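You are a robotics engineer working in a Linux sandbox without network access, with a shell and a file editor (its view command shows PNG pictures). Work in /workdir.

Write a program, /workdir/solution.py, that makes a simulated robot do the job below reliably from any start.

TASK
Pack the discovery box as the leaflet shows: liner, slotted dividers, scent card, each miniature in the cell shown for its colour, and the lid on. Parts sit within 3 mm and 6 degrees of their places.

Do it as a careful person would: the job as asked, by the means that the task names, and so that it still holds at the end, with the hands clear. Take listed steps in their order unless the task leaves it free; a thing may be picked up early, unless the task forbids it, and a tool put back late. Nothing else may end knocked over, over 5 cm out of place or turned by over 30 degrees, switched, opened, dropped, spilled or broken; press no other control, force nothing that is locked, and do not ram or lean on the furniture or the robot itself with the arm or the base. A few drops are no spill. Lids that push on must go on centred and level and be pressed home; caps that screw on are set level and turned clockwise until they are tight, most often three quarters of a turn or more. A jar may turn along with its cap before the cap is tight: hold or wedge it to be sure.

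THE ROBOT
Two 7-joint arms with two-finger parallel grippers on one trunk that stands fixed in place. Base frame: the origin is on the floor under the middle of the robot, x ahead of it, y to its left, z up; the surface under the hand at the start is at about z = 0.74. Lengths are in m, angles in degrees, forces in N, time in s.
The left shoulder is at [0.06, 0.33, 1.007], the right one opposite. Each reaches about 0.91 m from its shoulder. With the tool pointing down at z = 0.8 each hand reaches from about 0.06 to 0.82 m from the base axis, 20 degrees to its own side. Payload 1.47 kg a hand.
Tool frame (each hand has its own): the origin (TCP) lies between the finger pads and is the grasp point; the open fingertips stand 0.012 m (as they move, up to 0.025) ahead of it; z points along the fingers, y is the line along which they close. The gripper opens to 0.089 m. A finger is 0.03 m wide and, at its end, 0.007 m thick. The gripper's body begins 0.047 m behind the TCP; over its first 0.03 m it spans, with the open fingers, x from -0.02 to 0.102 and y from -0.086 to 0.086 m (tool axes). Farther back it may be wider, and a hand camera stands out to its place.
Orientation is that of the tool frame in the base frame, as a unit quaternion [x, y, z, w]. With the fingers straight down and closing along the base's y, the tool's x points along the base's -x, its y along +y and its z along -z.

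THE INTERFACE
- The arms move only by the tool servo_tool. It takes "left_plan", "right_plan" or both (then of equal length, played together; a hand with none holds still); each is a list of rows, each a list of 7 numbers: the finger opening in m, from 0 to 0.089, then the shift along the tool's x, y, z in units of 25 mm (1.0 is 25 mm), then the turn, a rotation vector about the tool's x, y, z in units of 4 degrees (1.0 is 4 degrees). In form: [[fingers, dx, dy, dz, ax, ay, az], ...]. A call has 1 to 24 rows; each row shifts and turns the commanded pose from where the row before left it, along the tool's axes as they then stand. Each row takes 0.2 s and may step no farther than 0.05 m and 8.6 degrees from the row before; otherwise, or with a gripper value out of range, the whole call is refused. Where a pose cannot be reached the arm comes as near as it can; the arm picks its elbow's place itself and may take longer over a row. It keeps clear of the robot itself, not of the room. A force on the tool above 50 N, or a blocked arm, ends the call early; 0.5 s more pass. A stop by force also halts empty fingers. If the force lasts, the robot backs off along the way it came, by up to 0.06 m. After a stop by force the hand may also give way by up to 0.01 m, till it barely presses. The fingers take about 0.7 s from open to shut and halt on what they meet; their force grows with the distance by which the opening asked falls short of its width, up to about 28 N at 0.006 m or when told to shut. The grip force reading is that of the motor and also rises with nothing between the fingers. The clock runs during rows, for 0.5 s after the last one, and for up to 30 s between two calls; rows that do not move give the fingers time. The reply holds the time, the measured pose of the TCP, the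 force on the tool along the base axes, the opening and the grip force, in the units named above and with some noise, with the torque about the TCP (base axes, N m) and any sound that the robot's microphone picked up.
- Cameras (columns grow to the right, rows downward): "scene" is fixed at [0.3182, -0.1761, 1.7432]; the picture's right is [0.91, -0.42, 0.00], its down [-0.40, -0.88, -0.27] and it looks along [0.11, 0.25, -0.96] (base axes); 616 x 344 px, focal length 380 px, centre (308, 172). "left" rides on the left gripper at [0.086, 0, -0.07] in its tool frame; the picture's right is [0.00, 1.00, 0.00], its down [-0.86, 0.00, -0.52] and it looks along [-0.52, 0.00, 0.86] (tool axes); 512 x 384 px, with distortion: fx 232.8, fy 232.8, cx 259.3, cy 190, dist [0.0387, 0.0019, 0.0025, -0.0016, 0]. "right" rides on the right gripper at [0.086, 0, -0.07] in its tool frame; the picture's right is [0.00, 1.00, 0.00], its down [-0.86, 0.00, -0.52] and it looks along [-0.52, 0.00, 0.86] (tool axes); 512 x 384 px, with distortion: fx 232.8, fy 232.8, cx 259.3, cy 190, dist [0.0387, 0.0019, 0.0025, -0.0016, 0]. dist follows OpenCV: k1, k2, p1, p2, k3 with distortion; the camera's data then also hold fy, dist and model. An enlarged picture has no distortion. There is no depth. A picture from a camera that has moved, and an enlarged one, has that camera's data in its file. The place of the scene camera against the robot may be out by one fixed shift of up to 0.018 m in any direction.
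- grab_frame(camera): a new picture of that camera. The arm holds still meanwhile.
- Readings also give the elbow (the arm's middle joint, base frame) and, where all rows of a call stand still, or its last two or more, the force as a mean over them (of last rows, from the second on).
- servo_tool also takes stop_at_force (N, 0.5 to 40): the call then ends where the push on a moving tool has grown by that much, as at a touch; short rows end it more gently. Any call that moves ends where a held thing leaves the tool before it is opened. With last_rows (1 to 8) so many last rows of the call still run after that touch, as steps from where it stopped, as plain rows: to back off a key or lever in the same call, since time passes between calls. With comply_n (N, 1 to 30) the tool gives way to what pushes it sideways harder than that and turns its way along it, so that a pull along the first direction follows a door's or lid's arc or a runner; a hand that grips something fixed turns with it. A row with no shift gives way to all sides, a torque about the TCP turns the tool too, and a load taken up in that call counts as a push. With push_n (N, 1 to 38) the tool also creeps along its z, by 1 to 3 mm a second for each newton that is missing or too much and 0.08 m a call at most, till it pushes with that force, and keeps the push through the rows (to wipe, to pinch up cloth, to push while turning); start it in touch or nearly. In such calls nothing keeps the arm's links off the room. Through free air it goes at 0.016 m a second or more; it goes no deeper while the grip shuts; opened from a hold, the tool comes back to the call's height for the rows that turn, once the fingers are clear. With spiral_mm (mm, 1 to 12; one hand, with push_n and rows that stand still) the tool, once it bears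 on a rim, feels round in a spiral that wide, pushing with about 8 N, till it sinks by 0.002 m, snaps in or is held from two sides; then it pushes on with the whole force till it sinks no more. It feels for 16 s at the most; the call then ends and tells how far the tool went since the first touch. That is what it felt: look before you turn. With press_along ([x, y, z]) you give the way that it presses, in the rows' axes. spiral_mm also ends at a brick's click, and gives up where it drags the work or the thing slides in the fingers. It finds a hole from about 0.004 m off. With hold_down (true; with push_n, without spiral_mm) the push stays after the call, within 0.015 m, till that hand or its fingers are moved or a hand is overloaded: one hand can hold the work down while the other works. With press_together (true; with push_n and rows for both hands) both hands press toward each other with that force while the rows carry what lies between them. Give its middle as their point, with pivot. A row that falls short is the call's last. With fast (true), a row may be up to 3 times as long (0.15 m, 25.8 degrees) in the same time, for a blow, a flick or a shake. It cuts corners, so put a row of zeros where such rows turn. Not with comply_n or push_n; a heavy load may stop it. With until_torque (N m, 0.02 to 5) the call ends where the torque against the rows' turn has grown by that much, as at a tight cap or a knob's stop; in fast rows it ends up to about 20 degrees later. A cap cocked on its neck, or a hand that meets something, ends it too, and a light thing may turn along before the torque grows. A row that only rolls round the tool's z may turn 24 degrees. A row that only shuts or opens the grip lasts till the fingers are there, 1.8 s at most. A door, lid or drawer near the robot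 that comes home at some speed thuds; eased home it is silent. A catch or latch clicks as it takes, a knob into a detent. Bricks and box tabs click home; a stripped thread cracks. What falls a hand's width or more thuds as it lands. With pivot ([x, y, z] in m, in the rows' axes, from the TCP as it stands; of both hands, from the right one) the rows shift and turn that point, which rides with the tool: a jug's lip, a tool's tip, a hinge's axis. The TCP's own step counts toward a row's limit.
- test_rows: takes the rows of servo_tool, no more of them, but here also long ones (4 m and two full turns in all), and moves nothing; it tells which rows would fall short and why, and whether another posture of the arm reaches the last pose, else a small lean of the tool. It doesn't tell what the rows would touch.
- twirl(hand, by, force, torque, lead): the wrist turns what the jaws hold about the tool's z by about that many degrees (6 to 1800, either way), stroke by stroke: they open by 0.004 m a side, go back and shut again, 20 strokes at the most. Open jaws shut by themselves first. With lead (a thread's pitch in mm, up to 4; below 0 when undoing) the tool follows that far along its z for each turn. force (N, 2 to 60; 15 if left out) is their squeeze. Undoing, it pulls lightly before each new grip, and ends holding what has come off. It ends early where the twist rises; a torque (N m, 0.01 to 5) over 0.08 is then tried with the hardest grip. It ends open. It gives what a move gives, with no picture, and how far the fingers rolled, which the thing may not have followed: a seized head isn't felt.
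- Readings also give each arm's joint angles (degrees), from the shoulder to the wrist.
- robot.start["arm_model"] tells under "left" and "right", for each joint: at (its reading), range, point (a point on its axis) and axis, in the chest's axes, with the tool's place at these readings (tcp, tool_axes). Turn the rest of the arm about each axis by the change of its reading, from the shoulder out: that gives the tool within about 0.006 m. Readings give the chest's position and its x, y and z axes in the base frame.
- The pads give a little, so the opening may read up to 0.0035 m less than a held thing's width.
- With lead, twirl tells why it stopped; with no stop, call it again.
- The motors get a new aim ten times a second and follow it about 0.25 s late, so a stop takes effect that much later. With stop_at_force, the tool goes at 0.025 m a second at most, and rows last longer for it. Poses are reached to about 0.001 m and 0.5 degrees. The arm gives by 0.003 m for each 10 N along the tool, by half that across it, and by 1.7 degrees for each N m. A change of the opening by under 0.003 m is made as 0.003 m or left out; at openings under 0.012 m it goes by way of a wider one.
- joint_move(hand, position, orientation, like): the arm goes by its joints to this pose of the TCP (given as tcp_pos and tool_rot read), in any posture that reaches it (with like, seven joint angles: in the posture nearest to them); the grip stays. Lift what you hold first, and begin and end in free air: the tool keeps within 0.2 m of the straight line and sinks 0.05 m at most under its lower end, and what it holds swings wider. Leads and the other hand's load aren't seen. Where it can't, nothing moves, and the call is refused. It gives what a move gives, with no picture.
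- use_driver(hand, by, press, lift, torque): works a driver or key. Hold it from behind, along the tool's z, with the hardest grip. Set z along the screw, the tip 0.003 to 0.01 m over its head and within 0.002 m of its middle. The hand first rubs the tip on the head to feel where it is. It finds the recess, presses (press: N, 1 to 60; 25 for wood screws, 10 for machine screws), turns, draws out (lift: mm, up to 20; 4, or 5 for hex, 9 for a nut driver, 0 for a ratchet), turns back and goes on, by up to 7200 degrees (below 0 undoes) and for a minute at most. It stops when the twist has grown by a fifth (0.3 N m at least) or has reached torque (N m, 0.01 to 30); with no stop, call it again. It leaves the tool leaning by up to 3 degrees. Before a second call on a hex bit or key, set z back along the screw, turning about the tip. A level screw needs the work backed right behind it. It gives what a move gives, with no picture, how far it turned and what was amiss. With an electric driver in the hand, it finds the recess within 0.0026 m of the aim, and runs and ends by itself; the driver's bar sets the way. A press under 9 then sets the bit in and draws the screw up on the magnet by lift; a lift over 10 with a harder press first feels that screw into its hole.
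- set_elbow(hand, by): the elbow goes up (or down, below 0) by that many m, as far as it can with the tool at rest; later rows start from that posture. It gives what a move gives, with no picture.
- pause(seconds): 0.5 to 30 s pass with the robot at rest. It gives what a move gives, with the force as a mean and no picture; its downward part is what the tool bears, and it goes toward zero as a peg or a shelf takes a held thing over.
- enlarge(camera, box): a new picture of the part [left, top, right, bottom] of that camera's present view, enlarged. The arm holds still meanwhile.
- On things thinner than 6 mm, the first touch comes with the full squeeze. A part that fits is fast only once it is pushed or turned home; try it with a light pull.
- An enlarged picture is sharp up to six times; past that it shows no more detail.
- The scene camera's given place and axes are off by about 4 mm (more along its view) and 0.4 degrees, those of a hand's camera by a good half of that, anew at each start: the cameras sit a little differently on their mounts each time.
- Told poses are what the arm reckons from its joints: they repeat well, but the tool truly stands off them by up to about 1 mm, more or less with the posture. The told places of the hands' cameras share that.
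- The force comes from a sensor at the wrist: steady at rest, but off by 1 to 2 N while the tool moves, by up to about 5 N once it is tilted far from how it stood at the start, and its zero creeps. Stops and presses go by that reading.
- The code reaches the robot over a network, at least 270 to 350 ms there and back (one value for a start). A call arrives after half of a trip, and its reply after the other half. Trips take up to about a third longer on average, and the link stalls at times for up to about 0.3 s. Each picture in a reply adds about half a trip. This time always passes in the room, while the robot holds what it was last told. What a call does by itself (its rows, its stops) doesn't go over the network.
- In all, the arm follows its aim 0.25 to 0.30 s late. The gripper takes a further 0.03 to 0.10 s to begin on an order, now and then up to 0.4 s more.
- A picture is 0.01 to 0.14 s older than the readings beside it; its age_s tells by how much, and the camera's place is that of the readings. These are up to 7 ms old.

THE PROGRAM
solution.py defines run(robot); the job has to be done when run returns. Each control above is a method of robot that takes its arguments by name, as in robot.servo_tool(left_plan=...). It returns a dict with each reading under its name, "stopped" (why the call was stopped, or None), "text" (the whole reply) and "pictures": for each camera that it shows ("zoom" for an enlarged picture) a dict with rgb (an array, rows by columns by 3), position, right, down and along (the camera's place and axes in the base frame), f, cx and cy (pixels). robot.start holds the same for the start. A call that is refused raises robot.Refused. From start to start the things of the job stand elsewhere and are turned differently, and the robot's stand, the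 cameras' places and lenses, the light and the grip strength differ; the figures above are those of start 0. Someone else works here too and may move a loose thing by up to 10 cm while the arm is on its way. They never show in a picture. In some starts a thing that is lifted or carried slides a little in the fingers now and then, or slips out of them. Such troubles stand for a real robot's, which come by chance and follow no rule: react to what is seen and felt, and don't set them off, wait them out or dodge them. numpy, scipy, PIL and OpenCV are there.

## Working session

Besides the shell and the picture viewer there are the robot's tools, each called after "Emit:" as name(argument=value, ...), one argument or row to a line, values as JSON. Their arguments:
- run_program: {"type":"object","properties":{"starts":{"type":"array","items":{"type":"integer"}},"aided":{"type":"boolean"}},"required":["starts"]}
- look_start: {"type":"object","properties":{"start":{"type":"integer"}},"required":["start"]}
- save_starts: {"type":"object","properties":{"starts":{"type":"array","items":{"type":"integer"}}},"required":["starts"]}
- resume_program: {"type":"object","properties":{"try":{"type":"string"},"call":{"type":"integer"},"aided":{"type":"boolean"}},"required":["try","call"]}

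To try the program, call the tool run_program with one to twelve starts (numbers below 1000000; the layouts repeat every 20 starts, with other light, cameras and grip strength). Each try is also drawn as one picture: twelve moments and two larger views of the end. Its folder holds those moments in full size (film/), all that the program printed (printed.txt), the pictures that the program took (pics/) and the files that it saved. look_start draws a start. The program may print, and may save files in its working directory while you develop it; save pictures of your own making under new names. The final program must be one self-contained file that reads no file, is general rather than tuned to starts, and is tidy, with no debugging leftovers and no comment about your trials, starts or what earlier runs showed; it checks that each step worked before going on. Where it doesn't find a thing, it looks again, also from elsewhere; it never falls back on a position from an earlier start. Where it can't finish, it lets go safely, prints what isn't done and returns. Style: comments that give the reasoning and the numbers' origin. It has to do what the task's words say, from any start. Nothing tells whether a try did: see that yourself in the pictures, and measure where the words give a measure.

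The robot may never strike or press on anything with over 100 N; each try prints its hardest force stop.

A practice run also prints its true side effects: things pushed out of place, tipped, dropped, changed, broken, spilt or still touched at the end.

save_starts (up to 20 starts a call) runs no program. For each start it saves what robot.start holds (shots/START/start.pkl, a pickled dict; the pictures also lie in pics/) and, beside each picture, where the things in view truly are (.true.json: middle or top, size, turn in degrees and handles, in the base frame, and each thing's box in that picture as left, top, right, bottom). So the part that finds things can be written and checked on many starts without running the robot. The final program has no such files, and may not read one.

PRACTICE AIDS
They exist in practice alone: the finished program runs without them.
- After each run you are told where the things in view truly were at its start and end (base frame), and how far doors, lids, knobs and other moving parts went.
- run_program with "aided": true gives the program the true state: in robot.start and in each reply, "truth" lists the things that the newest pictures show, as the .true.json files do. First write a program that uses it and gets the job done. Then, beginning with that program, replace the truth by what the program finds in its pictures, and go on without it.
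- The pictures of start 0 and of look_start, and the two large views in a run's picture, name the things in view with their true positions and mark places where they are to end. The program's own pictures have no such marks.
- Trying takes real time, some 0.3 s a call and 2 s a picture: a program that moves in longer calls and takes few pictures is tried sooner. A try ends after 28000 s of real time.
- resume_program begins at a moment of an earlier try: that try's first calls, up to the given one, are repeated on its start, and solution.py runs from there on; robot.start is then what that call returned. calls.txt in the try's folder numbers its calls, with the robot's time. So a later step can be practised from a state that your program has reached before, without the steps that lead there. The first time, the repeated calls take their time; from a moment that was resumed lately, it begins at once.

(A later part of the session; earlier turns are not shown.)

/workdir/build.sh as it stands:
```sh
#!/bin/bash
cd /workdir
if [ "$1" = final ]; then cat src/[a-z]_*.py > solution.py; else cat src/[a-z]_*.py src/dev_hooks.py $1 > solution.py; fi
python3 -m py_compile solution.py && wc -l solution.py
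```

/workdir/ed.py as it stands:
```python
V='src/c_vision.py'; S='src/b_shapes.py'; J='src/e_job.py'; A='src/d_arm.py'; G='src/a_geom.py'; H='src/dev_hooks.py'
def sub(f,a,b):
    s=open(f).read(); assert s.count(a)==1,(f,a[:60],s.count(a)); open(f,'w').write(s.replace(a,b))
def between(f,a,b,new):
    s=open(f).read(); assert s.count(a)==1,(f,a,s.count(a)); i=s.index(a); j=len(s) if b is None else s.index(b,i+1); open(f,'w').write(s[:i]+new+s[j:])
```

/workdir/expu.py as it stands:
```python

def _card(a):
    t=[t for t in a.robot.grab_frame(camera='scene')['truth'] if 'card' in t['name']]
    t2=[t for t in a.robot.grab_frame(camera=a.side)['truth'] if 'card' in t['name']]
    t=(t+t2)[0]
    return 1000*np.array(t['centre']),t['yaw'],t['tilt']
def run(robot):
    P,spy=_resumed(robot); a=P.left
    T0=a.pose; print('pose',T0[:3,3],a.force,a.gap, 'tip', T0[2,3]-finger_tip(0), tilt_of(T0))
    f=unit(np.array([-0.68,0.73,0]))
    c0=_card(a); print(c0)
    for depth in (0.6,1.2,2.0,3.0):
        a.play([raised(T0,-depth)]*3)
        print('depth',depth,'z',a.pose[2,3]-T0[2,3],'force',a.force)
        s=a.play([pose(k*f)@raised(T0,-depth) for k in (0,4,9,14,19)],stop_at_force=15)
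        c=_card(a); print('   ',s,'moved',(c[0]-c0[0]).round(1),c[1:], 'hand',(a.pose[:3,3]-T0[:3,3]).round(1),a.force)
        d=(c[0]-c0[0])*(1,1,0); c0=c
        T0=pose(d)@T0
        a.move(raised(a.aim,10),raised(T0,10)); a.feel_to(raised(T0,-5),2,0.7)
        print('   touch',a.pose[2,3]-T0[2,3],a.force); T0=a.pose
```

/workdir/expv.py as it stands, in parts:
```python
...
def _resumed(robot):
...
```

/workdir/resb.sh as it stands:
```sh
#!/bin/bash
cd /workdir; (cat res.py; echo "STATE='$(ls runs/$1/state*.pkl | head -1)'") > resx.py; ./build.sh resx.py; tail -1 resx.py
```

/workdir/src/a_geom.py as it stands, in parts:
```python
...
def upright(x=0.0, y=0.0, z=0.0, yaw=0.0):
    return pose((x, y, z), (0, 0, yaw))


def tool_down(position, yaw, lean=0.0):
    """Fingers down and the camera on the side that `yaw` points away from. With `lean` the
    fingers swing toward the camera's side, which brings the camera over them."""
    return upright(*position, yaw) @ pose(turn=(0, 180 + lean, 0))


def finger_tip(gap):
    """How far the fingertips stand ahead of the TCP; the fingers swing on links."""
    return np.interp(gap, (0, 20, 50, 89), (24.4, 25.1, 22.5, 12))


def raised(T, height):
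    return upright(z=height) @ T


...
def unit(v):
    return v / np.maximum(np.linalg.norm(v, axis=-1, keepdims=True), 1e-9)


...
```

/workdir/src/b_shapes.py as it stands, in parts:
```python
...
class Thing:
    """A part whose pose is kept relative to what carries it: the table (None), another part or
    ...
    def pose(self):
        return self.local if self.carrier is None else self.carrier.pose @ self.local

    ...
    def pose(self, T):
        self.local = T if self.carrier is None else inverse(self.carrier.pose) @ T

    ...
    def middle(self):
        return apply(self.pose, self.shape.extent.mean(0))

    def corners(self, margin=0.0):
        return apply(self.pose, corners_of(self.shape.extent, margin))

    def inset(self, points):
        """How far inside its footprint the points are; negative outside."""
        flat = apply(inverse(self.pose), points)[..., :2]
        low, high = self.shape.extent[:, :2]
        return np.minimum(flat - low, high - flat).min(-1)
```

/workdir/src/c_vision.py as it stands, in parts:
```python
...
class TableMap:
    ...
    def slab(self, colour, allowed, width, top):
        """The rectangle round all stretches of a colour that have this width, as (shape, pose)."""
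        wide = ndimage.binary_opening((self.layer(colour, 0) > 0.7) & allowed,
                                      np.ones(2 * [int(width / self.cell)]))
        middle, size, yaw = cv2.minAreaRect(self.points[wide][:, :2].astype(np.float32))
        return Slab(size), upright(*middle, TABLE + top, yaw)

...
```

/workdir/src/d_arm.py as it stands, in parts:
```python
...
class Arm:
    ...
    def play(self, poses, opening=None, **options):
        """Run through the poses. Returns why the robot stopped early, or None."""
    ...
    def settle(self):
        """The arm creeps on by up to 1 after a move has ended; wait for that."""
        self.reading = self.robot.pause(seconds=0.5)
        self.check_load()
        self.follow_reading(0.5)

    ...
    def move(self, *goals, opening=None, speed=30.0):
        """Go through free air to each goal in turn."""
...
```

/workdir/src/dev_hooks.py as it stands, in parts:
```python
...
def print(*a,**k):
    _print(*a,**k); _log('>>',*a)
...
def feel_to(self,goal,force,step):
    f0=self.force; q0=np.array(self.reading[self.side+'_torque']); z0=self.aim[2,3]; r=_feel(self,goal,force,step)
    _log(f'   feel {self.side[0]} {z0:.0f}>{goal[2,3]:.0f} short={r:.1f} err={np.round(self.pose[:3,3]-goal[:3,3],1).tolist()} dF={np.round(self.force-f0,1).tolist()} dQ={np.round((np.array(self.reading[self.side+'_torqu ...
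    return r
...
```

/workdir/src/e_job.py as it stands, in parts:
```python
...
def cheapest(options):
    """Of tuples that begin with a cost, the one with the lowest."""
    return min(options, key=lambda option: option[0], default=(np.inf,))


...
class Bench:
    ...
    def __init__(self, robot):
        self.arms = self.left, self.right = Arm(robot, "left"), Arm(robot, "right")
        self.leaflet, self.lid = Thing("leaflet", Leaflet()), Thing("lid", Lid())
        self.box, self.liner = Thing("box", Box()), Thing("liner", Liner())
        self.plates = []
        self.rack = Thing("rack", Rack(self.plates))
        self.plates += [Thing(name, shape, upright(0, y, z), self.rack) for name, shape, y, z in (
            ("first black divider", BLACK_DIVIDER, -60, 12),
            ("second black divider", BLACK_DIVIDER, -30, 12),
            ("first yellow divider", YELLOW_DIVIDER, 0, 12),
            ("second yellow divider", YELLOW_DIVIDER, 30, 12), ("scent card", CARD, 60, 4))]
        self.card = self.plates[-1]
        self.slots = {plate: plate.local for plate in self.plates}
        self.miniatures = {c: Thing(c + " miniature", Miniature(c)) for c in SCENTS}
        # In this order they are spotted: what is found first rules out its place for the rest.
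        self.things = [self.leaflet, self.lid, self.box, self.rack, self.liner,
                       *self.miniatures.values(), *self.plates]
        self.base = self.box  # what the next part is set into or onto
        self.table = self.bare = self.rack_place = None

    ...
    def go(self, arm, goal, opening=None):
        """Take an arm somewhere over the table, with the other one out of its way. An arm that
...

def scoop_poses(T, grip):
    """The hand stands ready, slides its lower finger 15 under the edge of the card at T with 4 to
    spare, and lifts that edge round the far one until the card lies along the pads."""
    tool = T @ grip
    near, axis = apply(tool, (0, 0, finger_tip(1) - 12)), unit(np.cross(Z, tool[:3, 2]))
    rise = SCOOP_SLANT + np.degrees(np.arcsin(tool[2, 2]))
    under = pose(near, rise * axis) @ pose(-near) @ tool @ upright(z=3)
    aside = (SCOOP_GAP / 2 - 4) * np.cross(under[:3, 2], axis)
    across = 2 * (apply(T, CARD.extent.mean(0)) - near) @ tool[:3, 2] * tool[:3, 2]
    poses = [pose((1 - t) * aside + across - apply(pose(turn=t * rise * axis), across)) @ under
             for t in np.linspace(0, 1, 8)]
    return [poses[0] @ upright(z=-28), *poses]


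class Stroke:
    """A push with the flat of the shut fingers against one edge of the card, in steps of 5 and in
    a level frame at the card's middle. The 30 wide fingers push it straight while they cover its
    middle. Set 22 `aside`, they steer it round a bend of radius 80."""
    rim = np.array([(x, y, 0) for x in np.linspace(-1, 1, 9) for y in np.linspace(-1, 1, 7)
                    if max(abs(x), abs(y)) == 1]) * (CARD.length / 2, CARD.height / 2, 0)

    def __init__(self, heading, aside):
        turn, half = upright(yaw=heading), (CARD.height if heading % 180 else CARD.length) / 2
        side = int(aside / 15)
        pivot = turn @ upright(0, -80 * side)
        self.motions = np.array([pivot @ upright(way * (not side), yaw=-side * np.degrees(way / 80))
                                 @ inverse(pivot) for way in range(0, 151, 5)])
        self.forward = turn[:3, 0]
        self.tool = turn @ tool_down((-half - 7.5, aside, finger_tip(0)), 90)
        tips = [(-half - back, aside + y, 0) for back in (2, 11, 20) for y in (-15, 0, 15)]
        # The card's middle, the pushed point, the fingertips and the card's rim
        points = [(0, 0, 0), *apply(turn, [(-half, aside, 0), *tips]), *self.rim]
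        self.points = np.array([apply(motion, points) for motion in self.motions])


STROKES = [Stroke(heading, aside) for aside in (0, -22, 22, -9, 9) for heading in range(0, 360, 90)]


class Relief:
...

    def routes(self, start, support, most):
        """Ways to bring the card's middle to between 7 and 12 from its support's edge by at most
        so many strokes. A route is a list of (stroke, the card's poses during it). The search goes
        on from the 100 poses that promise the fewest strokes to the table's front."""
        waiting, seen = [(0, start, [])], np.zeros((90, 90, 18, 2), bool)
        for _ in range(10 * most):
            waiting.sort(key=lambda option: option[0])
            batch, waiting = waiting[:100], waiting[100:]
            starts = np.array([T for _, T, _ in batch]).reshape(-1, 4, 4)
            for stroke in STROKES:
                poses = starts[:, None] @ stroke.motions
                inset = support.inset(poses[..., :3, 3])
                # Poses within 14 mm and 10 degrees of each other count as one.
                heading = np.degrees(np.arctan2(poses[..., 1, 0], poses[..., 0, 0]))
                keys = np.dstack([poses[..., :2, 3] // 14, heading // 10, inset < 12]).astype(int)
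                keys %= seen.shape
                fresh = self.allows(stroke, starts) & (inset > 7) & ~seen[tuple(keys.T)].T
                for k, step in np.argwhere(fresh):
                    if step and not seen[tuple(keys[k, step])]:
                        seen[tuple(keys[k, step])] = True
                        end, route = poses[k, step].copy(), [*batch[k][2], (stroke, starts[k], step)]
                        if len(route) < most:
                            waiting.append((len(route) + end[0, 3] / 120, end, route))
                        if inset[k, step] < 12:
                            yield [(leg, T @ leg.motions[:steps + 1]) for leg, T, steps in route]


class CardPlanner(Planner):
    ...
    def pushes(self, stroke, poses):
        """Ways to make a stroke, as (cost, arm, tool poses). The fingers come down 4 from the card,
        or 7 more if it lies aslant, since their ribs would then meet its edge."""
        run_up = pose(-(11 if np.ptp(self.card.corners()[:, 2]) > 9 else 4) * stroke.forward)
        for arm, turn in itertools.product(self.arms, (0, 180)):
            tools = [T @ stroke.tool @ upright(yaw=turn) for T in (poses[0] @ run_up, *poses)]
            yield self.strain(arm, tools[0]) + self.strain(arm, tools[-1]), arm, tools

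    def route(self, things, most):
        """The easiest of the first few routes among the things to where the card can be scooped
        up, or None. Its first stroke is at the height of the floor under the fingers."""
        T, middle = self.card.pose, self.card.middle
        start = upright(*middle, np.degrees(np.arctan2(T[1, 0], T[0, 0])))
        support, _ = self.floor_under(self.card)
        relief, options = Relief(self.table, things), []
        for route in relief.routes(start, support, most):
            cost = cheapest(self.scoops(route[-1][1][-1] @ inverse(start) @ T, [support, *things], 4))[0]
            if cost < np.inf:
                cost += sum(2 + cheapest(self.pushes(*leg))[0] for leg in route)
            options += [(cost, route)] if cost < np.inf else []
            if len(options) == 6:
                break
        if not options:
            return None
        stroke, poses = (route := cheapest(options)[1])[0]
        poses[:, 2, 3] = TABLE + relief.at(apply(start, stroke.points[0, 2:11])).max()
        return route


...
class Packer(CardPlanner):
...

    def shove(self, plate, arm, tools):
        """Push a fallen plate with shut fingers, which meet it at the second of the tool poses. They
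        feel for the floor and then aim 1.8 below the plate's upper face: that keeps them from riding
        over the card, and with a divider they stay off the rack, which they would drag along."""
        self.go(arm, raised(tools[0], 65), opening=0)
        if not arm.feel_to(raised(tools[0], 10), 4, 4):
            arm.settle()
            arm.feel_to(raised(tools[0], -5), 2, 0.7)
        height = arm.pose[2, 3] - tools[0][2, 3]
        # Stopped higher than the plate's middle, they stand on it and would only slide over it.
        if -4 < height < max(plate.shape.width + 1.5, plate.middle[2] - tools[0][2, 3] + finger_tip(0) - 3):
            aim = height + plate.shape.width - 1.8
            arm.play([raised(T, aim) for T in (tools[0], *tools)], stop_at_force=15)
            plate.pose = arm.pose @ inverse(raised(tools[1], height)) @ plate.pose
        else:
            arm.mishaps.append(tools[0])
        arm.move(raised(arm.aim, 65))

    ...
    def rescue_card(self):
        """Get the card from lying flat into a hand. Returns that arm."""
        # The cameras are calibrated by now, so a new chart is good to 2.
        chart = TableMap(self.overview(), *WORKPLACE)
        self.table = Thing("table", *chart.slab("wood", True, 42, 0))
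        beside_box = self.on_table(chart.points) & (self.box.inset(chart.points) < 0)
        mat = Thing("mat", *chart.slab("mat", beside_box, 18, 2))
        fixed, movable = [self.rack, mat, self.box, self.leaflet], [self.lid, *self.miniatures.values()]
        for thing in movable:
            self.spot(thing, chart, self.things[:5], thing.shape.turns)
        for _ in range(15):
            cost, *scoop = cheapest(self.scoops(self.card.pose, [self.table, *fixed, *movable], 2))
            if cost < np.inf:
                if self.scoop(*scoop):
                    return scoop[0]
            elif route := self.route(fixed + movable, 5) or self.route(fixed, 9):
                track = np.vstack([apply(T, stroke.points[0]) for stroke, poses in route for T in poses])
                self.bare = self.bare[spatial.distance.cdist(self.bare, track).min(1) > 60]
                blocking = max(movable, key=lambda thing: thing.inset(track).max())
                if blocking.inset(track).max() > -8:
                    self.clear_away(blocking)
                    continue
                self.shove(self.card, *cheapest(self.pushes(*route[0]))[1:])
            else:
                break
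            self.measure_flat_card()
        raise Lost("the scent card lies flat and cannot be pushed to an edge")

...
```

```bash
cd /workdir && grep -n "def finger_tip" -A8 src/*.py; grep -n "^CARD\|^TABLE" src/*.py; ls runs/075_start1002 runs/075_start1002/pics | head -40; cat lc.sh; ./lc.sh runs/074_start1002 | head -60 | cut -c1-200
```

```text
src/a_geom.py:55:def finger_tip(gap):
src/a_geom.py-56-    """How far the fingertips stand ahead of the TCP; the fingers swing on links."""
src/a_geom.py-57-    return np.interp(gap, (0, 20, 50, 89), (24.4, 25.1, 22.5, 12))
src/a_geom.py-58-
src/a_geom.py-59-
src/a_geom.py-60-def raised(T, height):
src/a_geom.py-61-    return upright(z=height) @ T
src/a_geom.py-62-
src/a_geom.py-63-
src/a_geom.py:18:TABLE = 740.0
src/b_shapes.py:266:CARD = Plate(85, 1, 58, 17, "white", "light", peek=(0, 20, 0))
runs/075_start1002:
calls.txt
film
film.png
log.txt
pics
printed.txt
solution.py

runs/075_start1002/pics:
336_scene.json
336_scene.png
337_left.json
337_left.png
340_scene.json
340_scene.png
341_left.json
341_left.png
346_scene.json
346_scene.png
347_left.json
347_left.png
352_scene.json
352_scene.png
353_left.json
353_left.png
358_scene.json
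358_scene.png
359_left.json
359_left.png
#!/bin/bash
sed -n '/^DROP/,/card given up/p' $1/log.txt | grep -v "^   spot\|^overview\|^locate_fallen\|^examine_fallen\|joint_move\|short=0.0\|heading\| Rack " | cut -c1-170 | sed 's/ j=.*//; s/dQ=[^]]*]//; s/d=\[[^]]*]//; s/err=[^]]*]//; s/dF=[^]]*]//; s/ slots.*//; s/\.0\b//g; s/  */ /g'
DROP
pack scent card c0
 loose001 Plate m=1.00 n=147 [593.3 1.4 742.9 yaw -46.8 tilt 54.2] merit 1.08 mid [610. 18. 760.]
 TRUE [([0.61, 0.018, 0.759], -47, 125)]
rescue_card c10
 route 5 edge 352 card [610.3 17.6 759.8] None 0s
 route 9 edge 352 card [610.3 17.6 759.8] [(18, 150, [507, 127], -47), (14, 40, [480, 156], -47), (3, 105, [403, 84], -47), (2, 60, [362, 127], -47)]
clear_away lid c25
locate lid c25
 fit002 Lid m=1.00 n=256 [502.1 99.4 741.9 yaw 175.4 tilt 1.7] 
pick left lid c28
put_aside left c32
set_down left c32
 feel l 824>800 short=11.9 gap=19.9 c35
 route 5 edge 352 card [610.3 17.6 759.8] [(18, 150, [507, 127], -47), (14, 40, [480, 156], -47), (3, 85, [418, 97], -47), (2, 80, [363, 155], -47)] 
shove scent card right c37
 feel r 777>761 short=4.8 gap=0 c42
 fit003 Plate m=0.08 n=164 [549.1 107.6 772.8 yaw 130.3 tilt 55.7] 
>> Trouble: the scent card has not gone where it was pushed.
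 loose004 Plate m=1.00 n=144 [556.7 17.9 743.3 yaw -55.7 tilt 89.5] merit 1.11 mid [578. 37. 744.]
 loose005 Plate m=1.00 n=139 [599.4 57.2 743.3 yaw 22 tilt 90] merit 1.06 mid [578. 38. 743.]
 TRUE [([0.577, 0.037, 0.743], -48, 90)]
rescue_card c67
 route 5 edge 350.9 card [577.9 37.7 743.3] [(0, 140, [484, 141], 132), (13, 90, [417, 81], 132), (4, 65, [360, 107], 179)] 1s
shove scent card left c81
 feel l 777>761 short=5.1 gap=0 c87
 fit006 Plate m=0.05 n=164 [487.5 148.3 743 yaw 144.2 tilt 88.7] 
>> Trouble: the scent card has not gone where it was pushed.
 loose007 Plate m=0.62 n=116 [599.1 58.4 742.9 yaw -36.7 tilt 39] merit 0.71 mid [584. 48. 765.]
 loose008 Plate m=1.00 n=151 [598.6 58.1 743.6 yaw 121.8 tilt 89.6] merit 1.10 mid [577. 39. 743.]
 TRUE [([0.576, 0.038, 0.743], -48, 90)]
rescue_card c110
 route 5 edge 352 card [577.2 38.6 743.4] [(2, 140, [483, 142], -48), (15, 70, [431, 95], -48), (2, 100, [364, 169], -48)] 1s
shove scent card left c124
 feel l 776>761 short=5.2 gap=0 c130
 fit009 Plate m=0.04 n=164 [489.4 144.6 743.2 yaw 43.8 tilt 90] 
>> Trouble: the scent card has not gone where it was pushed.
 loose010 Plate m=0.54 n=140 [564.4 27.1 737.4 yaw -46.1 tilt 15.9] merit 0.61 mid [567. 35. 765.]
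 loose011 Plate m=1.00 n=152 [554.9 20.1 743.1 yaw -50.6 tilt 89.6] merit 1.09 mid [576. 40. 743.]
 TRUE [([0.576, 0.039, 0.743], -48, 90)]
rescue_card c153
 route 5 edge 352 card [576.4 39.5 743.2] [(2, 140, [482, 143], -48), (15, 70, [431, 96], -48), (2, 100, [363, 171], -48)] 1s
shove scent card left c166
 feel l 776>761 short=4.9 gap=0 c172
 fit012 Plate m=0.05 n=164 [491.1 142.7 743.2 yaw 48 tilt 89.9] 
>> Trouble: the scent card has not gone where it was pushed.
 loose013 Plate m=0.60 n=120 [595.8 59.8 745 yaw 133.3 tilt 37.3] merit 0.69 mid [581. 50. 768.]
 loose014 Plate m=1.00 n=151 [553.8 21.1 742.7 yaw 133.1 tilt 89.4] merit 1.11 mid [575. 41. 743.]
 TRUE [([0.575, 0.04, 0.743], -48, 90)]
rescue_card c194
 route 5 edge 352 card [575.4 40.5 743.1] [(0, 135, [485, 141], 132), (13, 70, [433, 94], 132), (0, 105, [363, 172], 132)] 1s
shove scent card left c207
 feel l 776>761 short=5.2 gap=0 c213
 fit015 Plate m=0.03 n=164 [494.3 147.5 743.5 yaw 83 tilt 89.9] 
>> Trouble: the scent card has not gone where it was pushed.
 loose016 Plate m=0.57 n=125 [595.6 60 742.3 yaw -42.6 tilt 39.5] merit 0.68 mid [580. 50. 765.]
 loose017 Plate m=1.00 n=152 [596 61 743.3 yaw 133.8 tilt 89.3] merit 1.10 mid [575. 42. 743.]
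 TRUE [([0.574, 0.041, 0.743], -48, 90)]
rescue_card c235
 route 5 edge 352 card [574.5 41.6 742.9] [(2, 135, [484, 142], -48), (15, 90, [417, 82], -48), (2, 80, [364, 141], -48)] 1s
```

```bash
cd /workdir && sed -i "s/P,spy=_resumed(robot); a=P.left/P,spy=_resumed(robot); a=P.left; a.opening=0; print(robot.start['text'][:600])/" expu.py && cat expq_base.py expu.py > expv.py; ./build.sh expv.py; cat src/dev_hooks.py | sed -n 1,113p | cut -c1-200
```

```text
2731 solution.py

# ======================= development hooks (not part of the final program)
import pickle, os, time as _time
_N=[0]; _LOG=[]
def _log(*a):
    with open('log.txt','a') as f: _print(*a,file=f)
_print=print
def print(*a,**k):
    _print(*a,**k); _log('>>',*a)
def overlay(view,shape,T,im=None):
    if im is None: im=view.rgb[:,:,::-1].copy()
    e=Edges(view,shape,T,1.5)
    if e.count:
        sc=max(0.5,2*e.pixel)
        off,found=e.nearest(sc)
        for u,o,f in zip(view.project(e.points),off,found):
            cv2.circle(im,tuple((u*16).astype(int).tolist()),12,(0,255,0) if f and abs(o)<0.6*sc else (255,0,255),-1,cv2.LINE_AA,4)
    return im
def fmt(T): return f'[{T[0,3]:.1f} {T[1,3]:.1f} {T[2,3]:.1f} yaw {yaw_of(T):.1f} tilt {min(tilt_of(T),180-tilt_of(T)):.1f}]' if T is not None else 'None'
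def fmt6(D): return np.round(np.r_[D[:3,3],turn_of(D)],2).tolist()
_CALL=[0]; _DEPTH=[0]; _TRUTH=[None]
def _flush(): pass
def _save(kind,r,views,shape,guess,spread,pivot,note=''):
    _N[0]+=1; nm=type(shape).__name__; pv=guess if pivot is None else pivot
    if r.pose is None: return
    _log(f'   {kind}{_N[0]:03d} {nm} m={r.matched:.2f} n={r.count:.0f} {fmt(r.pose)} d={fmt6(inverse(pv)@r.pose@inverse(guess)@pv)} {note}')
    os.makedirs('fits',exist_ok=True)
    if kind=='fallen': nm='Fallen'
    cv2.imwrite(f'fits/{_N[0]:03d}_{nm}.jpg',np.hstack([overlay(v,shape,r.pose) for v in views[-3:]]),[1,88])
    attrs={k:v for k,v in vars(shape).items() if k in('length','colour')}; attrs['n']=len(getattr(shape,'plates',[]))
    pickle.dump(dict(views=[dict(rgb=cv2.imencode('.jpg',v.rgb,[1,97,cv2.IMWRITE_JPEG_SAMPLING_FACTOR,cv2.IMWRITE_JPEG_SAMPLING_FACTOR_444])[1],focal=v.focal,centre=v.centre,told=v.told,pose=v.pose,so
def _outer(f,after):
    def g(*a,**k):
        _DEPTH[0]+=1
        try: r=f(*a,**k)
        finally: _DEPTH[0]-=1
        if not _DEPTH[0]: after(r,*a,**k)
        return r
    return g
def _tr(shape):
    return [f"TRUE {t['centre']} yaw {t['yaw']} tilt {t['tilt']}" for t in (_TRUTH[0] or []) if t['name']==getattr(shape,'colour','')+' miniature']
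fit=_outer(fit,lambda r,views,shape,guess,spread,pivot=None,thorough=True:_save('fit',r,views,shape,guess,spread,pivot))
fit_turned=_outer(fit_turned,lambda r,views,shape,guesses,spread,pivot=None:_save('fit',r,views,shape,min(guesses,key=lambda g:difference(g,r.pose)[1]),spread,pivot))
fit_fallen=_outer(fit_fallen,lambda r,views,shape,point:_save('fallen',r,views,shape,pose(point),None,None,f'mid {apply(r.pose,(0,0,28)).round(0)} axis {r.pose[:3,2].round(2)} {_tr(shape)}'))
fit_mount=_outer(fit_mount,lambda r,views,shape,guess:_log(f'   mount {len(views)}',(fmt6(r[0])[:3],fmt(r[1])) if r else None))
def _loose(r,space,shape,seeds):
    _save('loose',r,space.views,shape,r.pose,None,None,f'merit {r.merit:.2f} mid {apply(r.pose,shape.extent.mean(0)).round(0)} slots {slots_show(space.views,shape,r.pose) if shape.slotted else 0:.2f}'
fit_loose=_outer(fit_loose,_loose)
_feel=Arm.feel_to
def feel_to(self,goal,force,step):
    f0=self.force; q0=np.array(self.reading[self.side+'_torque']); z0=self.aim[2,3]; r=_feel(self,goal,force,step)
    _log(f'   feel {self.side[0]} {z0:.0f}>{goal[2,3]:.0f} short={r:.1f} err={np.round(self.pose[:3,3]-goal[:3,3],1).tolist()} dF={np.round(self.force-f0,1).tolist()} dQ={np.round((np.array(self.readi
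    return r
Arm.feel_to=feel_to
_spot=TableMap.spot
def spot(self,shape,allowed,turns):
    _flush(); T,s=_spot(self,shape,allowed,turns); _log(f'   spot {type(shape).__name__} {getattr(shape,"colour","")} {s:.2f} {fmt(T)}'); return T,s
TableMap.spot=spot
def _trace(name):
    f=getattr(Packer,name)
    def g(self,*a,**k):
        _flush()
        _log(name,*[x.name if isinstance(x,Thing) else x.side if isinstance(x,Arm) else '' for x in a],f'c{_CALL[0]}',*[f'j={[round(j) for j in x.joints]} {fmt(x.pose)}' for x in a if isinstance(x,Arm
        try: return f(self,*a,**k)
        finally: _flush()
    setattr(Packer,name,g)
for _n in _TRACE if '_TRACE' in globals() else ('overview','locate','locate_miniature','locate_fallen','examine_fallen','hand_over','examine','calibrate','read_leaflet','pick','set_down','put_aside','
    if hasattr(Packer,_n): _trace(_n)
_plan=Packer.plan
def plan(self,thing,seat):
    t=_time.process_time(); a,g,p=_plan(self,thing,seat)
    _log(f'   plan {a.side} span {thing.shape.span(g)} tool {fmt(thing.pose@g)} effort {self.effort(a,thing,thing.pose,g):.1f} place {fmt(p)} {_time.process_time()-t:.0f}s'); return a,g,p
Packer.plan=plan
_blobs=Packer.blobs
def blobs(self,*a):
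    r=_blobs(self,*a); _log('   blobs',np.round(r[:4]).tolist()); return r
Packer.blobs=blobs
class _Spy:
    def __init__(s,r): s._r=r; s.start=r.start; s.Refused=r.Refused
    def __getattr__(s,n):
        f=getattr(s._r,n)
        def g(**k):
            r=f(**k); _CALL[0]+=1
            if r.get('truth'): _TRUTH[0]=r['truth']
            if r.get('stopped') and 'as much as was asked' not in r['stopped']: _log(f'   STOP c{_CALL[0]}',r['stopped'][:200],r['left_tcp_pos'],r['right_tcp_pos'],r['left_finger_gap'],r['right_finger
            if n=='joint_move': _log('   joint_move',r[k['hand']+'_joint angles'],r[k['hand']+'_tcp_pos'],f'c{_CALL[0]}')
            for l in r.get('text','').split('\n'):
                if 'sound' in l or 'heard' in l or 'microphone' in l: _log(f'   SOUND c{_CALL[0]}',l[:120])
            return r
        return g
_run=run
def run(robot):
    t0=_time.time()
    try: _run(_Spy(robot))
    except Exception:
        import traceback; print(traceback.format_exc()[-900:])
    finally: _flush(); _log(f'real {_time.time()-t0:.0f}s cpu {_time.process_time():.0f}s')


_cap=cap_shows
def cap_shows(views,colour,T):
    r=_cap(views,colour,T)
    if r>0.25: _log(f'   cap {colour} {r:.2f}')
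    return r

_route=Packer.route
def route(self,things,most):
    t=_time.process_time(); r=_route(self,things,most)
    _log(f'   route {most} edge {self.table.corners()[:,0].min():.1f} card {self.card.middle.round(1)}',[(STROKES.index(st),len(ps)*5-5,ps[-1][:2,3].round().tolist(),round(yaw_of(ps[-1]))) for st,ps i
Packer.route=route
_hs=heading_shows
def heading_shows(views,T):
    r=_hs(views,T); _log(f'   heading {r:.2f}'); return r
```

Emit:
resume_program(
  try="074_start1002",
  call=284,
  aided=true,
)

```text
start 1002: the program ran to its end; ended at 861 s after 26 calls; force stops 0; side effects: none; picture: runs/076_start1002/film.png
truly, at the start (base frame, m): discovery box middle [0.672, 0.069, 0.757], turned -47.0 degrees; grooved liner middle [0.681, 0.295, 0.76], turned 178.0 degrees; black divider middle [0.387, 0.3, 0.77], turned -94.0 degrees; yellow divider middle [0.447, 0.297, 0.77], turned -94.0 degrees; black divider middle [0.417, 0.299, 0.77], turned -94.0 degrees; yellow divider middle [0.477, 0.295, 0.77], turned -94.0 degrees; scent card middle [0.507, 0.293, 0.773], turned -94.0 degrees; red miniature middle [0.881, -0.165, 0.768], turned -71.0 degrees; orange miniature middle [0.403, -0.234, 0.768], turned -30.0 degrees; yellow miniature middle [0.462, -0.003, 0.768], turned -49.0 degrees; green miniature middle [0.678, -0.338, 0.768], turned 115.0 degrees; teal miniature middle [0.456, -0.142, 0.768], turned -1.0 degrees; blue miniature middle [0.576, -0.358, 0.768], turned 50.0 degrees; purple miniature middle [0.648, -0.136, 0.768], turned -104.0 degrees; pink miniature middle [0.403, -0.122, 0.768], turned -165.0 degrees; white miniature middle [0.563, -0.265, 0.768], turned -18.0 degrees
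truly, at the end (base frame, m): discovery box middle [0.672, 0.069, 0.757], turned -47.0 degrees; grooved liner middle [0.673, 0.069, 0.766], turned 133.0 degrees; black divider middle [0.664, 0.06, 0.764], turned -47.0 degrees; yellow divider middle [0.665, 0.084, 0.764], turned 43.0 degrees; yellow divider middle [0.687, 0.06, 0.764], turned 43.0 degrees; scent card middle [0.575, 0.04, 0.743], turned -47.0 degrees; red miniature middle [0.881, -0.165, 0.768], turned -71.0 degrees; orange miniature middle [0.403, -0.234, 0.768], turned -30.0 degrees; yellow miniature middle [0.462, -0.003, 0.768], turned -49.0 degrees; green miniature middle [0.678, -0.338, 0.768], turned 115.0 degrees; teal miniature middle [0.456, -0.142, 0.768], turned -1.0 degrees; blue miniature middle [0.576, -0.358, 0.768], turned 50.0 degrees; purple miniature middle [0.648, -0.136, 0.768], turned -104.0 degrees; pink miniature middle [0.403, -0.122, 0.768], turned -165.0 degrees; white miniature middle [0.563, -0.265, 0.768], turned -18.0 degrees; ribboned lid middle [0.648, 0.291, 0.769], turned 0.0 degrees
time: 817.4
left_tcp_pos: [0.6148, -0.0026, 0.7689]
left_tool_rot: [0.933, 0.361, 0.003, 0.001]
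left_contact_force: [0.4, 0.4, 0.1]
left_torque: [-0.08, 0.06, 0.0]
left_finger_gap: 0.0
left_grasp_force: 22.8
left_joint angles: [175.0, -65.5, -122.0, 76.7, -56.6, 67.9, 100.3]
left_elbow: [0.3411, 0.3101, 1.103]
right_tcp_pos: [0.3292, -0.3998, 1.0605]
right_tool_rot: [1.0, -0.002, 0.001, 0.001]
right_contact_force: [-0.6, -0.1, 0.0]
right_torque: [0.01, -0.08, 0.01]
right_finger_gap: 0.0887
right_grasp_force: 0.1
right_joint angles: [7.5, -41.7, -15.0, 135.5, -10.1, 85.1, -2.7]
right_elbow: [-0
pose [614.8  -2.6 768.9] [0.4 0.4 0.1] 0.0 tip 744.5 179.637777550162
(array([576.,  38., 743.]), -47.0, 90)
depth 0.6 z -1.099999999999909 force [ 0.3  0.2 -0.1]
    None moved [0. 0. 0.] (-47.0, 90) hand [-12.6  14.2  -0.7] [0.2 0.3 0. ]
   touch -2.5 [0.3 0.3 0.4]
depth 1.2 z 0.0 force [0.  0.8 2.5]
    None moved [0. 1. 0.] (-47.0, 90) hand [-12.3  12.8   1. ] [ 1.4 -0.8  3. ]
   touch 0.0 [0.4 0.3 0.2]
depth 2.0 z 0.0 force [-0.9  1.6  3.2]
    None moved [0. 0. 0.] (-47.0, 90) hand [-11.9  12.    1.1] [ 1.7 -1.6  3.9]
   touch -0.1999999999999318 [0.2 0.4 0. ]
depth 3.0 z -0.10000000000002274 force [-1.7  2.1  4.8]
    None moved [-1.  1.  0.] (-47.0, 90) hand [-12.   11.5   1.3] [ 2.2 -1.6  5. ]
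   touch 0.2999999999999545 [0.3 0.3 0.4]
```

```bash
cd /workdir && cat > expu.py <<'EOF'

def _card(a):
    t=[t for t in a.robot.grab_frame(camera='scene')['truth'] if 'card' in t['name']]
    if not t: t=[t for t in a.robot.grab_frame(camera=a.side)['truth'] if 'card' in t['name']]
    t=t[0]
    return 1000*np.array(t['centre']),t['yaw'],t['tilt']
def run(robot):
    P,spy=_resumed(robot); a=P.left; a.opening=0
    T0=a.pose; f=unit(np.array([-0.68,0.73,0])); side=np.cross(Z,f)
    c0=_card(a); print(c0)
    R0=T0.copy(); R0[:3,3]=0
    for name,lean,spin,gap,depth in (('lead5',5,0,0,0.6),('lead15',15,0,0,0.6),('narrow',0,90,0,0.6),('narrow8',8,90,0,0.6),('chisel',-8,0,0,0.6),('flat0',0,0,0,0.0),('flat-',0,0,0,-0.3)):
        R=pose(turn=lean*side)@upright(yaw=-spin)@R0
        tip=c0[0]-f*(42.5+(16 if spin else 8)+7); tip[2]=742
        T=R.copy(); T[:3,3]=tip-finger_tip(gap)*R[:3,2]
        a.move(raised(a.aim,15),raised(T,15),opening=gap); a.settle()
        a.feel_to(raised(T,-5),2,0.7); T1=a.pose
        s=a.play([pose(k*f)@raised(T1,-depth) for k in (0,0,4,9,14,19)],stop_at_force=15)
        c=_card(a); print(name,'touch',round(T1[2,3]-T[2,3],1),s,'moved',(c[0]-c0[0]).round(1),c[1:], 'hand',(a.pose[:3,3]-T1[:3,3]).round(1),a.force)
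        c0=c
EOF
cat expq_base.py expu.py > expv.py; ./build.sh expv.py
```

```text
2731 solution.py
```

Emit:
resume_program(
  try="074_start1002",
  call=284,
  aided=true,
)

```text
start 1002: the program ran to its end; ended at 903 s after 36 calls; force stops 0; side effects: set card is still touched; picture: runs/077_start1002/film.png
truly, at the start (base frame, m): discovery box middle [0.672, 0.069, 0.757], turned -47.0 degrees; grooved liner middle [0.681, 0.295, 0.76], turned 178.0 degrees; black divider middle [0.387, 0.3, 0.77], turned -94.0 degrees; yellow divider middle [0.447, 0.297, 0.77], turned -94.0 degrees; black divider middle [0.417, 0.299, 0.77], turned -94.0 degrees; yellow divider middle [0.477, 0.295, 0.77], turned -94.0 degrees; scent card middle [0.507, 0.293, 0.773], turned -94.0 degrees; red miniature middle [0.881, -0.165, 0.768], turned -71.0 degrees; orange miniature middle [0.403, -0.234, 0.768], turned -30.0 degrees; yellow miniature middle [0.462, -0.003, 0.768], turned -49.0 degrees; green miniature middle [0.678, -0.338, 0.768], turned 115.0 degrees; teal miniature middle [0.456, -0.142, 0.768], turned -1.0 degrees; blue miniature middle [0.576, -0.358, 0.768], turned 50.0 degrees; purple miniature middle [0.648, -0.136, 0.768], turned -104.0 degrees; pink miniature middle [0.403, -0.122, 0.768], turned -165.0 degrees; white miniature middle [0.563, -0.265, 0.768], turned -18.0 degrees
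truly, at the end (base frame, m): discovery box middle [0.672, 0.069, 0.757], turned -47.0 degrees; grooved liner middle [0.673, 0.069, 0.766], turned 133.0 degrees; black divider middle [0.664, 0.06, 0.764], turned -47.0 degrees; yellow divider middle [0.665, 0.084, 0.764], turned 43.0 degrees; yellow divider middle [0.687, 0.06, 0.764], turned 43.0 degrees; scent card middle [0.56, 0.057, 0.743], turned -48.0 degrees; red miniature middle [0.881, -0.165, 0.768], turned -71.0 degrees; orange miniature middle [0.403, -0.234, 0.768], turned -30.0 degrees; yellow miniature middle [0.462, -0.003, 0.768], turned -49.0 degrees; green miniature middle [0.678, -0.338, 0.768], turned 115.0 degrees; teal miniature middle [0.456, -0.142, 0.768], turned -1.0 degrees; blue miniature middle [0.576, -0.358, 0.768], turned 50.0 degrees; purple miniature middle [0.648, -0.136, 0.768], turned -104.0 degrees; pink miniature middle [0.403, -0.122, 0.768], turned -165.0 degrees; white miniature middle [0.563, -0.265, 0.768], turned -18.0 degrees; ribboned lid middle [0.648, 0.291, 0.769], turned 0.0 degrees
(array([576.,  38., 743.]), -47.0, 90)
lead5 touch 0.4 None moved [0. 1. 0.] (-47.0, 90) hand [-12.7  12.5   1. ] [ 1.4 -1.4  3. ]
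lead15 touch 1.4 None moved [0. 0. 0.] (-47.0, 90) hand [-12.2  13.3   0.7] [ 1.1 -1.2  2.7]
narrow touch 0.0 None moved [-7.  8.  0.] (-48.0, 90) hand [-12.8  13.6   0. ] [ 1.7 -1.   1.8]
narrow8 touch 2.3 None moved [-7.  8.  0.] (-48.0, 90) hand [-12.7  13.7  -0.1] [1.1 0.  2.6]
chisel touch 0.5 None moved [-2.  1.  0.] (-48.0, 90) hand [-13.2  13.4   0.6] [ 0.9 -0.8  2.5]
flat0 touch 0.1 None moved [0. 0. 0.] (-48.0, 90) hand [-12.9  13.2   1. ] [ 1.3 -0.7  2. ]
flat- touch 0.1 None moved [0. 1. 0.] (-48.0, 90) hand [-12.3  13.9   0.9] [ 1.2 -0.5  1.8]
```

```bash
cd /workdir && cat > m4.py <<'EOF'
from ed import *
sub(J,'''    """A push with the flat of the shut fingers against one edge of the card, in steps of 5 and in
    a level frame at the card's middle. The 30 wide fingers push it straight while they cover its
    middle. Set 22 `aside`, they steer it round a bend of radius 80."""''',
'''    """A push against one edge of the card, in steps of 5 and in a level frame at its middle: with
    the flat of the shut fingers, or `edgewise` with the narrow sides of both. Either way they are 30
    wide and push it straight while they cover its middle. Set 22 `aside`, they steer it round a bend
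    of radius 80."""''')
sub(J,'''    def __init__(self, heading, aside):
''','''    def __init__(self, heading, aside, edgewise):
        self.gap, depth, yaw = (16, 30, 0) if edgewise else (0, 15, 90)
''')
sub(J,'''tool_down((-half - 7.5, aside, finger_tip(0)), 90)
        tips = [(-half - back, aside + y, 0) for back in (2, 11, 20) for y in (-15, 0, 15)]''',
'''tool_down((-half - depth / 2, aside, finger_tip(self.gap)), yaw)
        tips = [(-half - back, aside + y, 0) for back in np.linspace(2, depth + 5, 3) for y in (-15, 0, 15)]''')
sub(J,'''STROKES = [Stroke(heading, aside) for aside in (0, -22, 22, -9, 9) for heading in range(0, 360, 90)]
''','''FLAT_STROKES, EDGEWISE_STROKES = ([Stroke(heading, aside, edgewise) for aside in (0, -22, 22, -9, 9)
                                   for heading in range(0, 360, 90)] for edgewise in (False, True))
''')
sub(J,'def routes(self, start, support, most):','def routes(self, start, support, strokes, most):')
sub(J,'for stroke in STROKES:','for stroke in strokes:')
sub(J,'''        for route in relief.routes(start, support, most):''',
'''        # The flat needs less room, but it tapers and rides over a card that clings to the mat.
        clings = self.mat.inset(self.card.corners()).max() > 0 and not is_aslant(self.card)
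        for route in relief.routes(start, support, EDGEWISE_STROKES if clings else FLAT_STROKES, most):''')
sub(J,'(11 if np.ptp(self.card.corners()[:, 2]) > 9 else 4)','(11 if is_aslant(self.card) else 4)')
sub(J,'''def scoop_poses(''','''def is_aslant(card):
    return np.ptp(card.corners()[:, 2]) > 9


def scoop_poses(''')
sub(J,'''        mat = Thing("mat", *chart.slab("mat", beside_box, 18, 2))
        fixed, movable = [self.rack, mat, self.box, self.leaflet], [self.lid, *self.miniatures.values()]''',
'''        self.mat = Thing("mat", *chart.slab("mat", beside_box, 18, 2))
        fixed, movable = [self.rack, self.mat, self.box, self.leaflet], [self.lid, *self.miniatures.values()]''')
sub(J,'self.table = self.bare = self.rack_place = None','self.table = self.mat = self.bare = self.rack_place = None')
sub(J,'''    def shove(self, plate, arm, tools):
        """Push a fallen plate with shut fingers, which meet it at the second of the tool poses. They''',
'''    def shove(self, plate, arm, tools, gap=0):
        """Push a fallen plate with the fingers, which meet it at the second of the tool poses. They''')
sub(J,'self.go(arm, raised(tools[0], 65), opening=0)','self.go(arm, raised(tools[0], 65), opening=gap)')
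sub(J,'''plate.middle[2] - tools[0][2, 3] + finger_tip(0) - 3)''','''plate.middle[2] - tools[0][2, 3] + finger_tip(gap) - 3)''')
sub(J,'''self.shove(self.card, *cheapest(self.pushes(*route[0]))[1:])''','''self.shove(self.card, *cheapest(self.pushes(*route[0]))[1:], gap=route[0][0].gap)''')
sub(H,'STROKES.index(st)','(FLAT_STROKES+EDGEWISE_STROKES).index(st)')
EOF
python3 m4.py; grep -n "STROKES" src/*.py *.py | grep -v "^solution\|^m[0-9]" | cut -c1-150; awk 'length>110' src/[a-z]_*.py; ./resb.sh 070_start1002
```

```text
src/dev_hooks.py:109:    _log(f'   route {most} edge {self.table.corners()[:,0].min():.1f} card {self.card.middle.round(1)}',[((FLAT_STROKES+EDGEWISE_
src/e_job.py:671:FLAT_STROKES, EDGEWISE_STROKES = ([Stroke(heading, aside, edgewise) for aside in (0, -22, 22, -9, 9)
src/e_job.py:762:        for route in relief.routes(start, support, EDGEWISE_STROKES if clings else FLAT_STROKES, most):
e4.py:64:STROKES = [Stroke(heading, side) for side in (0, -1, 1) for heading in range(0, 360, 90)]
e4.py:102:            for stroke in STROKES:
e5.py:11:            for stroke in STROKES:
tu.py:9:    print([(STROKES.index(st),len(ps)*5-5,ps[-1][:2,3].round().tolist(),round(yaw_of(ps[-1]))) for st,ps in r] if r else None,time.time()-t)
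2731 solution.py
STATE='runs/070_start1002/state197.pkl'
```

Emit:
resume_program(
  try="070_start1002",
  call=197,
  aided=true,
)

```text
start 1002: the program ran to its end; ended at 1310 s after 242 calls; force stops 0; side effects: none; picture: runs/078_start1002/film.png
truly, at the start (base frame, m): discovery box middle [0.672, 0.069, 0.757], turned -47.0 degrees; grooved liner middle [0.681, 0.295, 0.76], turned 178.0 degrees; black divider middle [0.387, 0.3, 0.77], turned -94.0 degrees; yellow divider middle [0.447, 0.297, 0.77], turned -94.0 degrees; black divider middle [0.417, 0.299, 0.77], turned -94.0 degrees; yellow divider middle [0.477, 0.295, 0.77], turned -94.0 degrees; scent card middle [0.507, 0.293, 0.773], turned -94.0 degrees; red miniature middle [0.881, -0.165, 0.768], turned -71.0 degrees; orange miniature middle [0.403, -0.234, 0.768], turned -30.0 degrees; yellow miniature middle [0.462, -0.003, 0.768], turned -49.0 degrees; green miniature middle [0.678, -0.338, 0.768], turned 115.0 degrees; teal miniature middle [0.456, -0.142, 0.768], turned -1.0 degrees; blue miniature middle [0.576, -0.358, 0.768], turned 50.0 degrees; purple miniature middle [0.648, -0.136, 0.768], turned -104.0 degrees; pink miniature middle [0.403, -0.122, 0.768], turned -165.0 degrees; white miniature middle [0.563, -0.265, 0.768], turned -18.0 degrees
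truly, at the end (base frame, m): discovery box middle [0.672, 0.069, 0.757], turned -47.0 degrees; grooved liner middle [0.673, 0.069, 0.766], turned 133.0 degrees; black divider middle [0.664, 0.06, 0.764], turned -47.0 degrees; yellow divider middle [0.665, 0.084, 0.764], turned 43.0 degrees; black divider middle [0.688, 0.083, 0.764], turned -47.0 degrees; yellow divider middle [0.687, 0.06, 0.764], turned 43.0 degrees; scent card middle [0.635, 0.032, 0.775], turned -47.0 degrees; red miniature middle [0.881, -0.165, 0.768], turned -71.0 degrees; orange miniature middle [0.403, -0.234, 0.768], turned -30.0 degrees; yellow miniature middle [0.462, -0.003, 0.768], turned -49.0 degrees; green miniature middle [0.678, -0.338, 0.768], turned 115.0 degrees; teal miniature middle [0.456, -0.142, 0.768], turned -1.0 degrees; blue miniature middle [0.576, -0.358, 0.768], turned 50.0 degrees; purple miniature middle [0.648, -0.136, 0.768], turned -104.0 degrees; pink miniature middle [0.403, -0.122, 0.768], turned -165.0 degrees; white miniature middle [0.563, -0.265, 0.768], turned -18.0 degrees
Trouble: the scent card has not gone where it was pushed.
Trouble: the right hand did not arrive (179 mm short).
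packed scent card
```

```bash
cd /workdir && ./lc.sh runs/078_start1002 | head -70 | cut -c1-200
```

```text
DROP
pack scent card c0
 loose001 Plate m=1.00 n=148 [593.2 1.4 742.7 yaw -46.7 tilt 54.1] merit 1.08 mid [610. 18. 760.]
 TRUE [([0.61, 0.018, 0.759], -47, 125)]
rescue_card c10
 route 5 edge 352 card [610.3 17.5 759.7] None 0s
 route 9 edge 352 card [610.3 17.5 759.7] [(18, 135, [518, 116], -47), (5, 50, [541, 159], -11), (6, 110, [452, 110], 68), (1, 95, [364, 146], 68)] 0
clear_away lid c25
locate lid c25
 fit002 Lid m=1.00 n=256 [502 99.2 741.8 yaw 175.5 tilt 1.7] 
pick left lid c28
put_aside left c32
set_down left c32
 feel l 824>800 short=8.7 gap=19.9 c35
 route 5 edge 352 card [610.3 17.5 759.7] [(18, 135, [518, 116], -47), (5, 50, [541, 159], -11), (6, 110, [452, 110], 68), (1, 95, [364, 146], 68)] 1
shove scent card right c37
 feel r 777>761 short=4.9 gap=0 c42
 fit003 Plate m=0.16 n=164 [535.7 92.1 759 yaw 133.4 tilt 50.2] 
>> Trouble: the scent card has not gone where it was pushed.
 loose004 Plate m=1.00 n=153 [553.3 21.2 743.4 yaw 118.4 tilt 89.5] merit 1.11 mid [575. 40. 744.]
 loose005 Plate m=1.00 n=141 [596.9 59.7 743.6 yaw 80.2 tilt 89.9] merit 1.06 mid [575. 41. 744.]
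 TRUE [([0.574, 0.04, 0.743], -49, 90)]
rescue_card c67
 route 5 edge 352 card [575.1 40.6 743.5] [(22, 135, [486, 142], -49), (35, 90, [418, 82], -49), (26, 65, [361, 109], -2)] 1s
shove scent card left c81
 feel l 777>762 short=5.3 gap=15.6 c87
 fit006 Plate m=1.00 n=164 [504.7 158.7 743.3 yaw 81.8 tilt 88.9] 
 route 5 edge 352 card [483. 139.4 742.7] [(35, 85, [419, 83], -49), (26, 65, [362, 110], -2)] 0s
shove scent card left c94
 feel l 775>760 short=5.3 gap=16.3 c99
 fit007 Plate m=1.00 n=164 [442.1 98.8 741.6 yaw 128.9 tilt 89.8] 
 route 5 edge 352 card [421.7 78.3 741.5] [(6, 65, [363, 102], 2)] 1s
shove scent card left c106
 feel l 775>759 short=4.7 gap=0 c110
 fit008 Plate m=1.00 n=164 [366.2 129.8 741.3 yaw 82.7 tilt 90] 
scoop left c118
hand_over left c125
line_up right c134
>> Trouble: the right hand did not arrive (179 mm short).
put_aside right c142
set_down right c142
 feel r 826>802 short=11.9 gap=1.1 c145
 loose009 Plate m=1.00 n=164 [486.1 -429 741.2 yaw -61.9 tilt 89.9] merit 1.13 mid [ 486. -400. 741.]
 TRUE [([0.486, -0.4, 0.741], 0, 90)]
rescue_card c156
 route 5 edge 352 card [ 486.1 -400. 741.3] [(2, 125, [361, -400], 0)] 0s
shove scent card right c170
 feel r 774>759 short=4.8 gap=0 c175
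 fit010 Plate m=1.00 n=164 [383.7 -369.7 740.8 yaw 133.2 tilt 89.5] 
 route 5 edge 352 card [ 383.5 -398.7 740.6] [(2, 20, [364, -399], 0)] 0s
shove scent card right c184
 feel r 775>759 short=4.9 gap=0 c188
 fit011 Plate m=1.00 n=164 [367.1 -370.3 740.9 yaw 146.7 tilt 89.4] 
 route 5 edge 352 card [ 367.1 -399.3 740.6] [(2, 5, [362, -399], 0)] 0s
shove scent card right c196
 feel r 775>759 short=4.9 gap=0 c200
 fit012 Plate m=1.00 n=164 [364 -370.3 741.1 yaw 145.3 tilt 89.5] 
scoop right c208
hand_over right c214
line_up left c223
 fit013 Liner m=1.00 n=202 [676.3 71.7 747 yaw 133.3 tilt 0.1] 
 fit014 Plate m=1.00 n=126 [620.5 19.7 811.7 yaw -47.1 tilt 1.1] 
 feel l 822>812 short=6.3 gap=1.1 c237
 fit015 Liner m=1.00 n=106 [676.3 71.6 746.9 yaw 133.3 tilt 0.1] 
>> packed scent card
```

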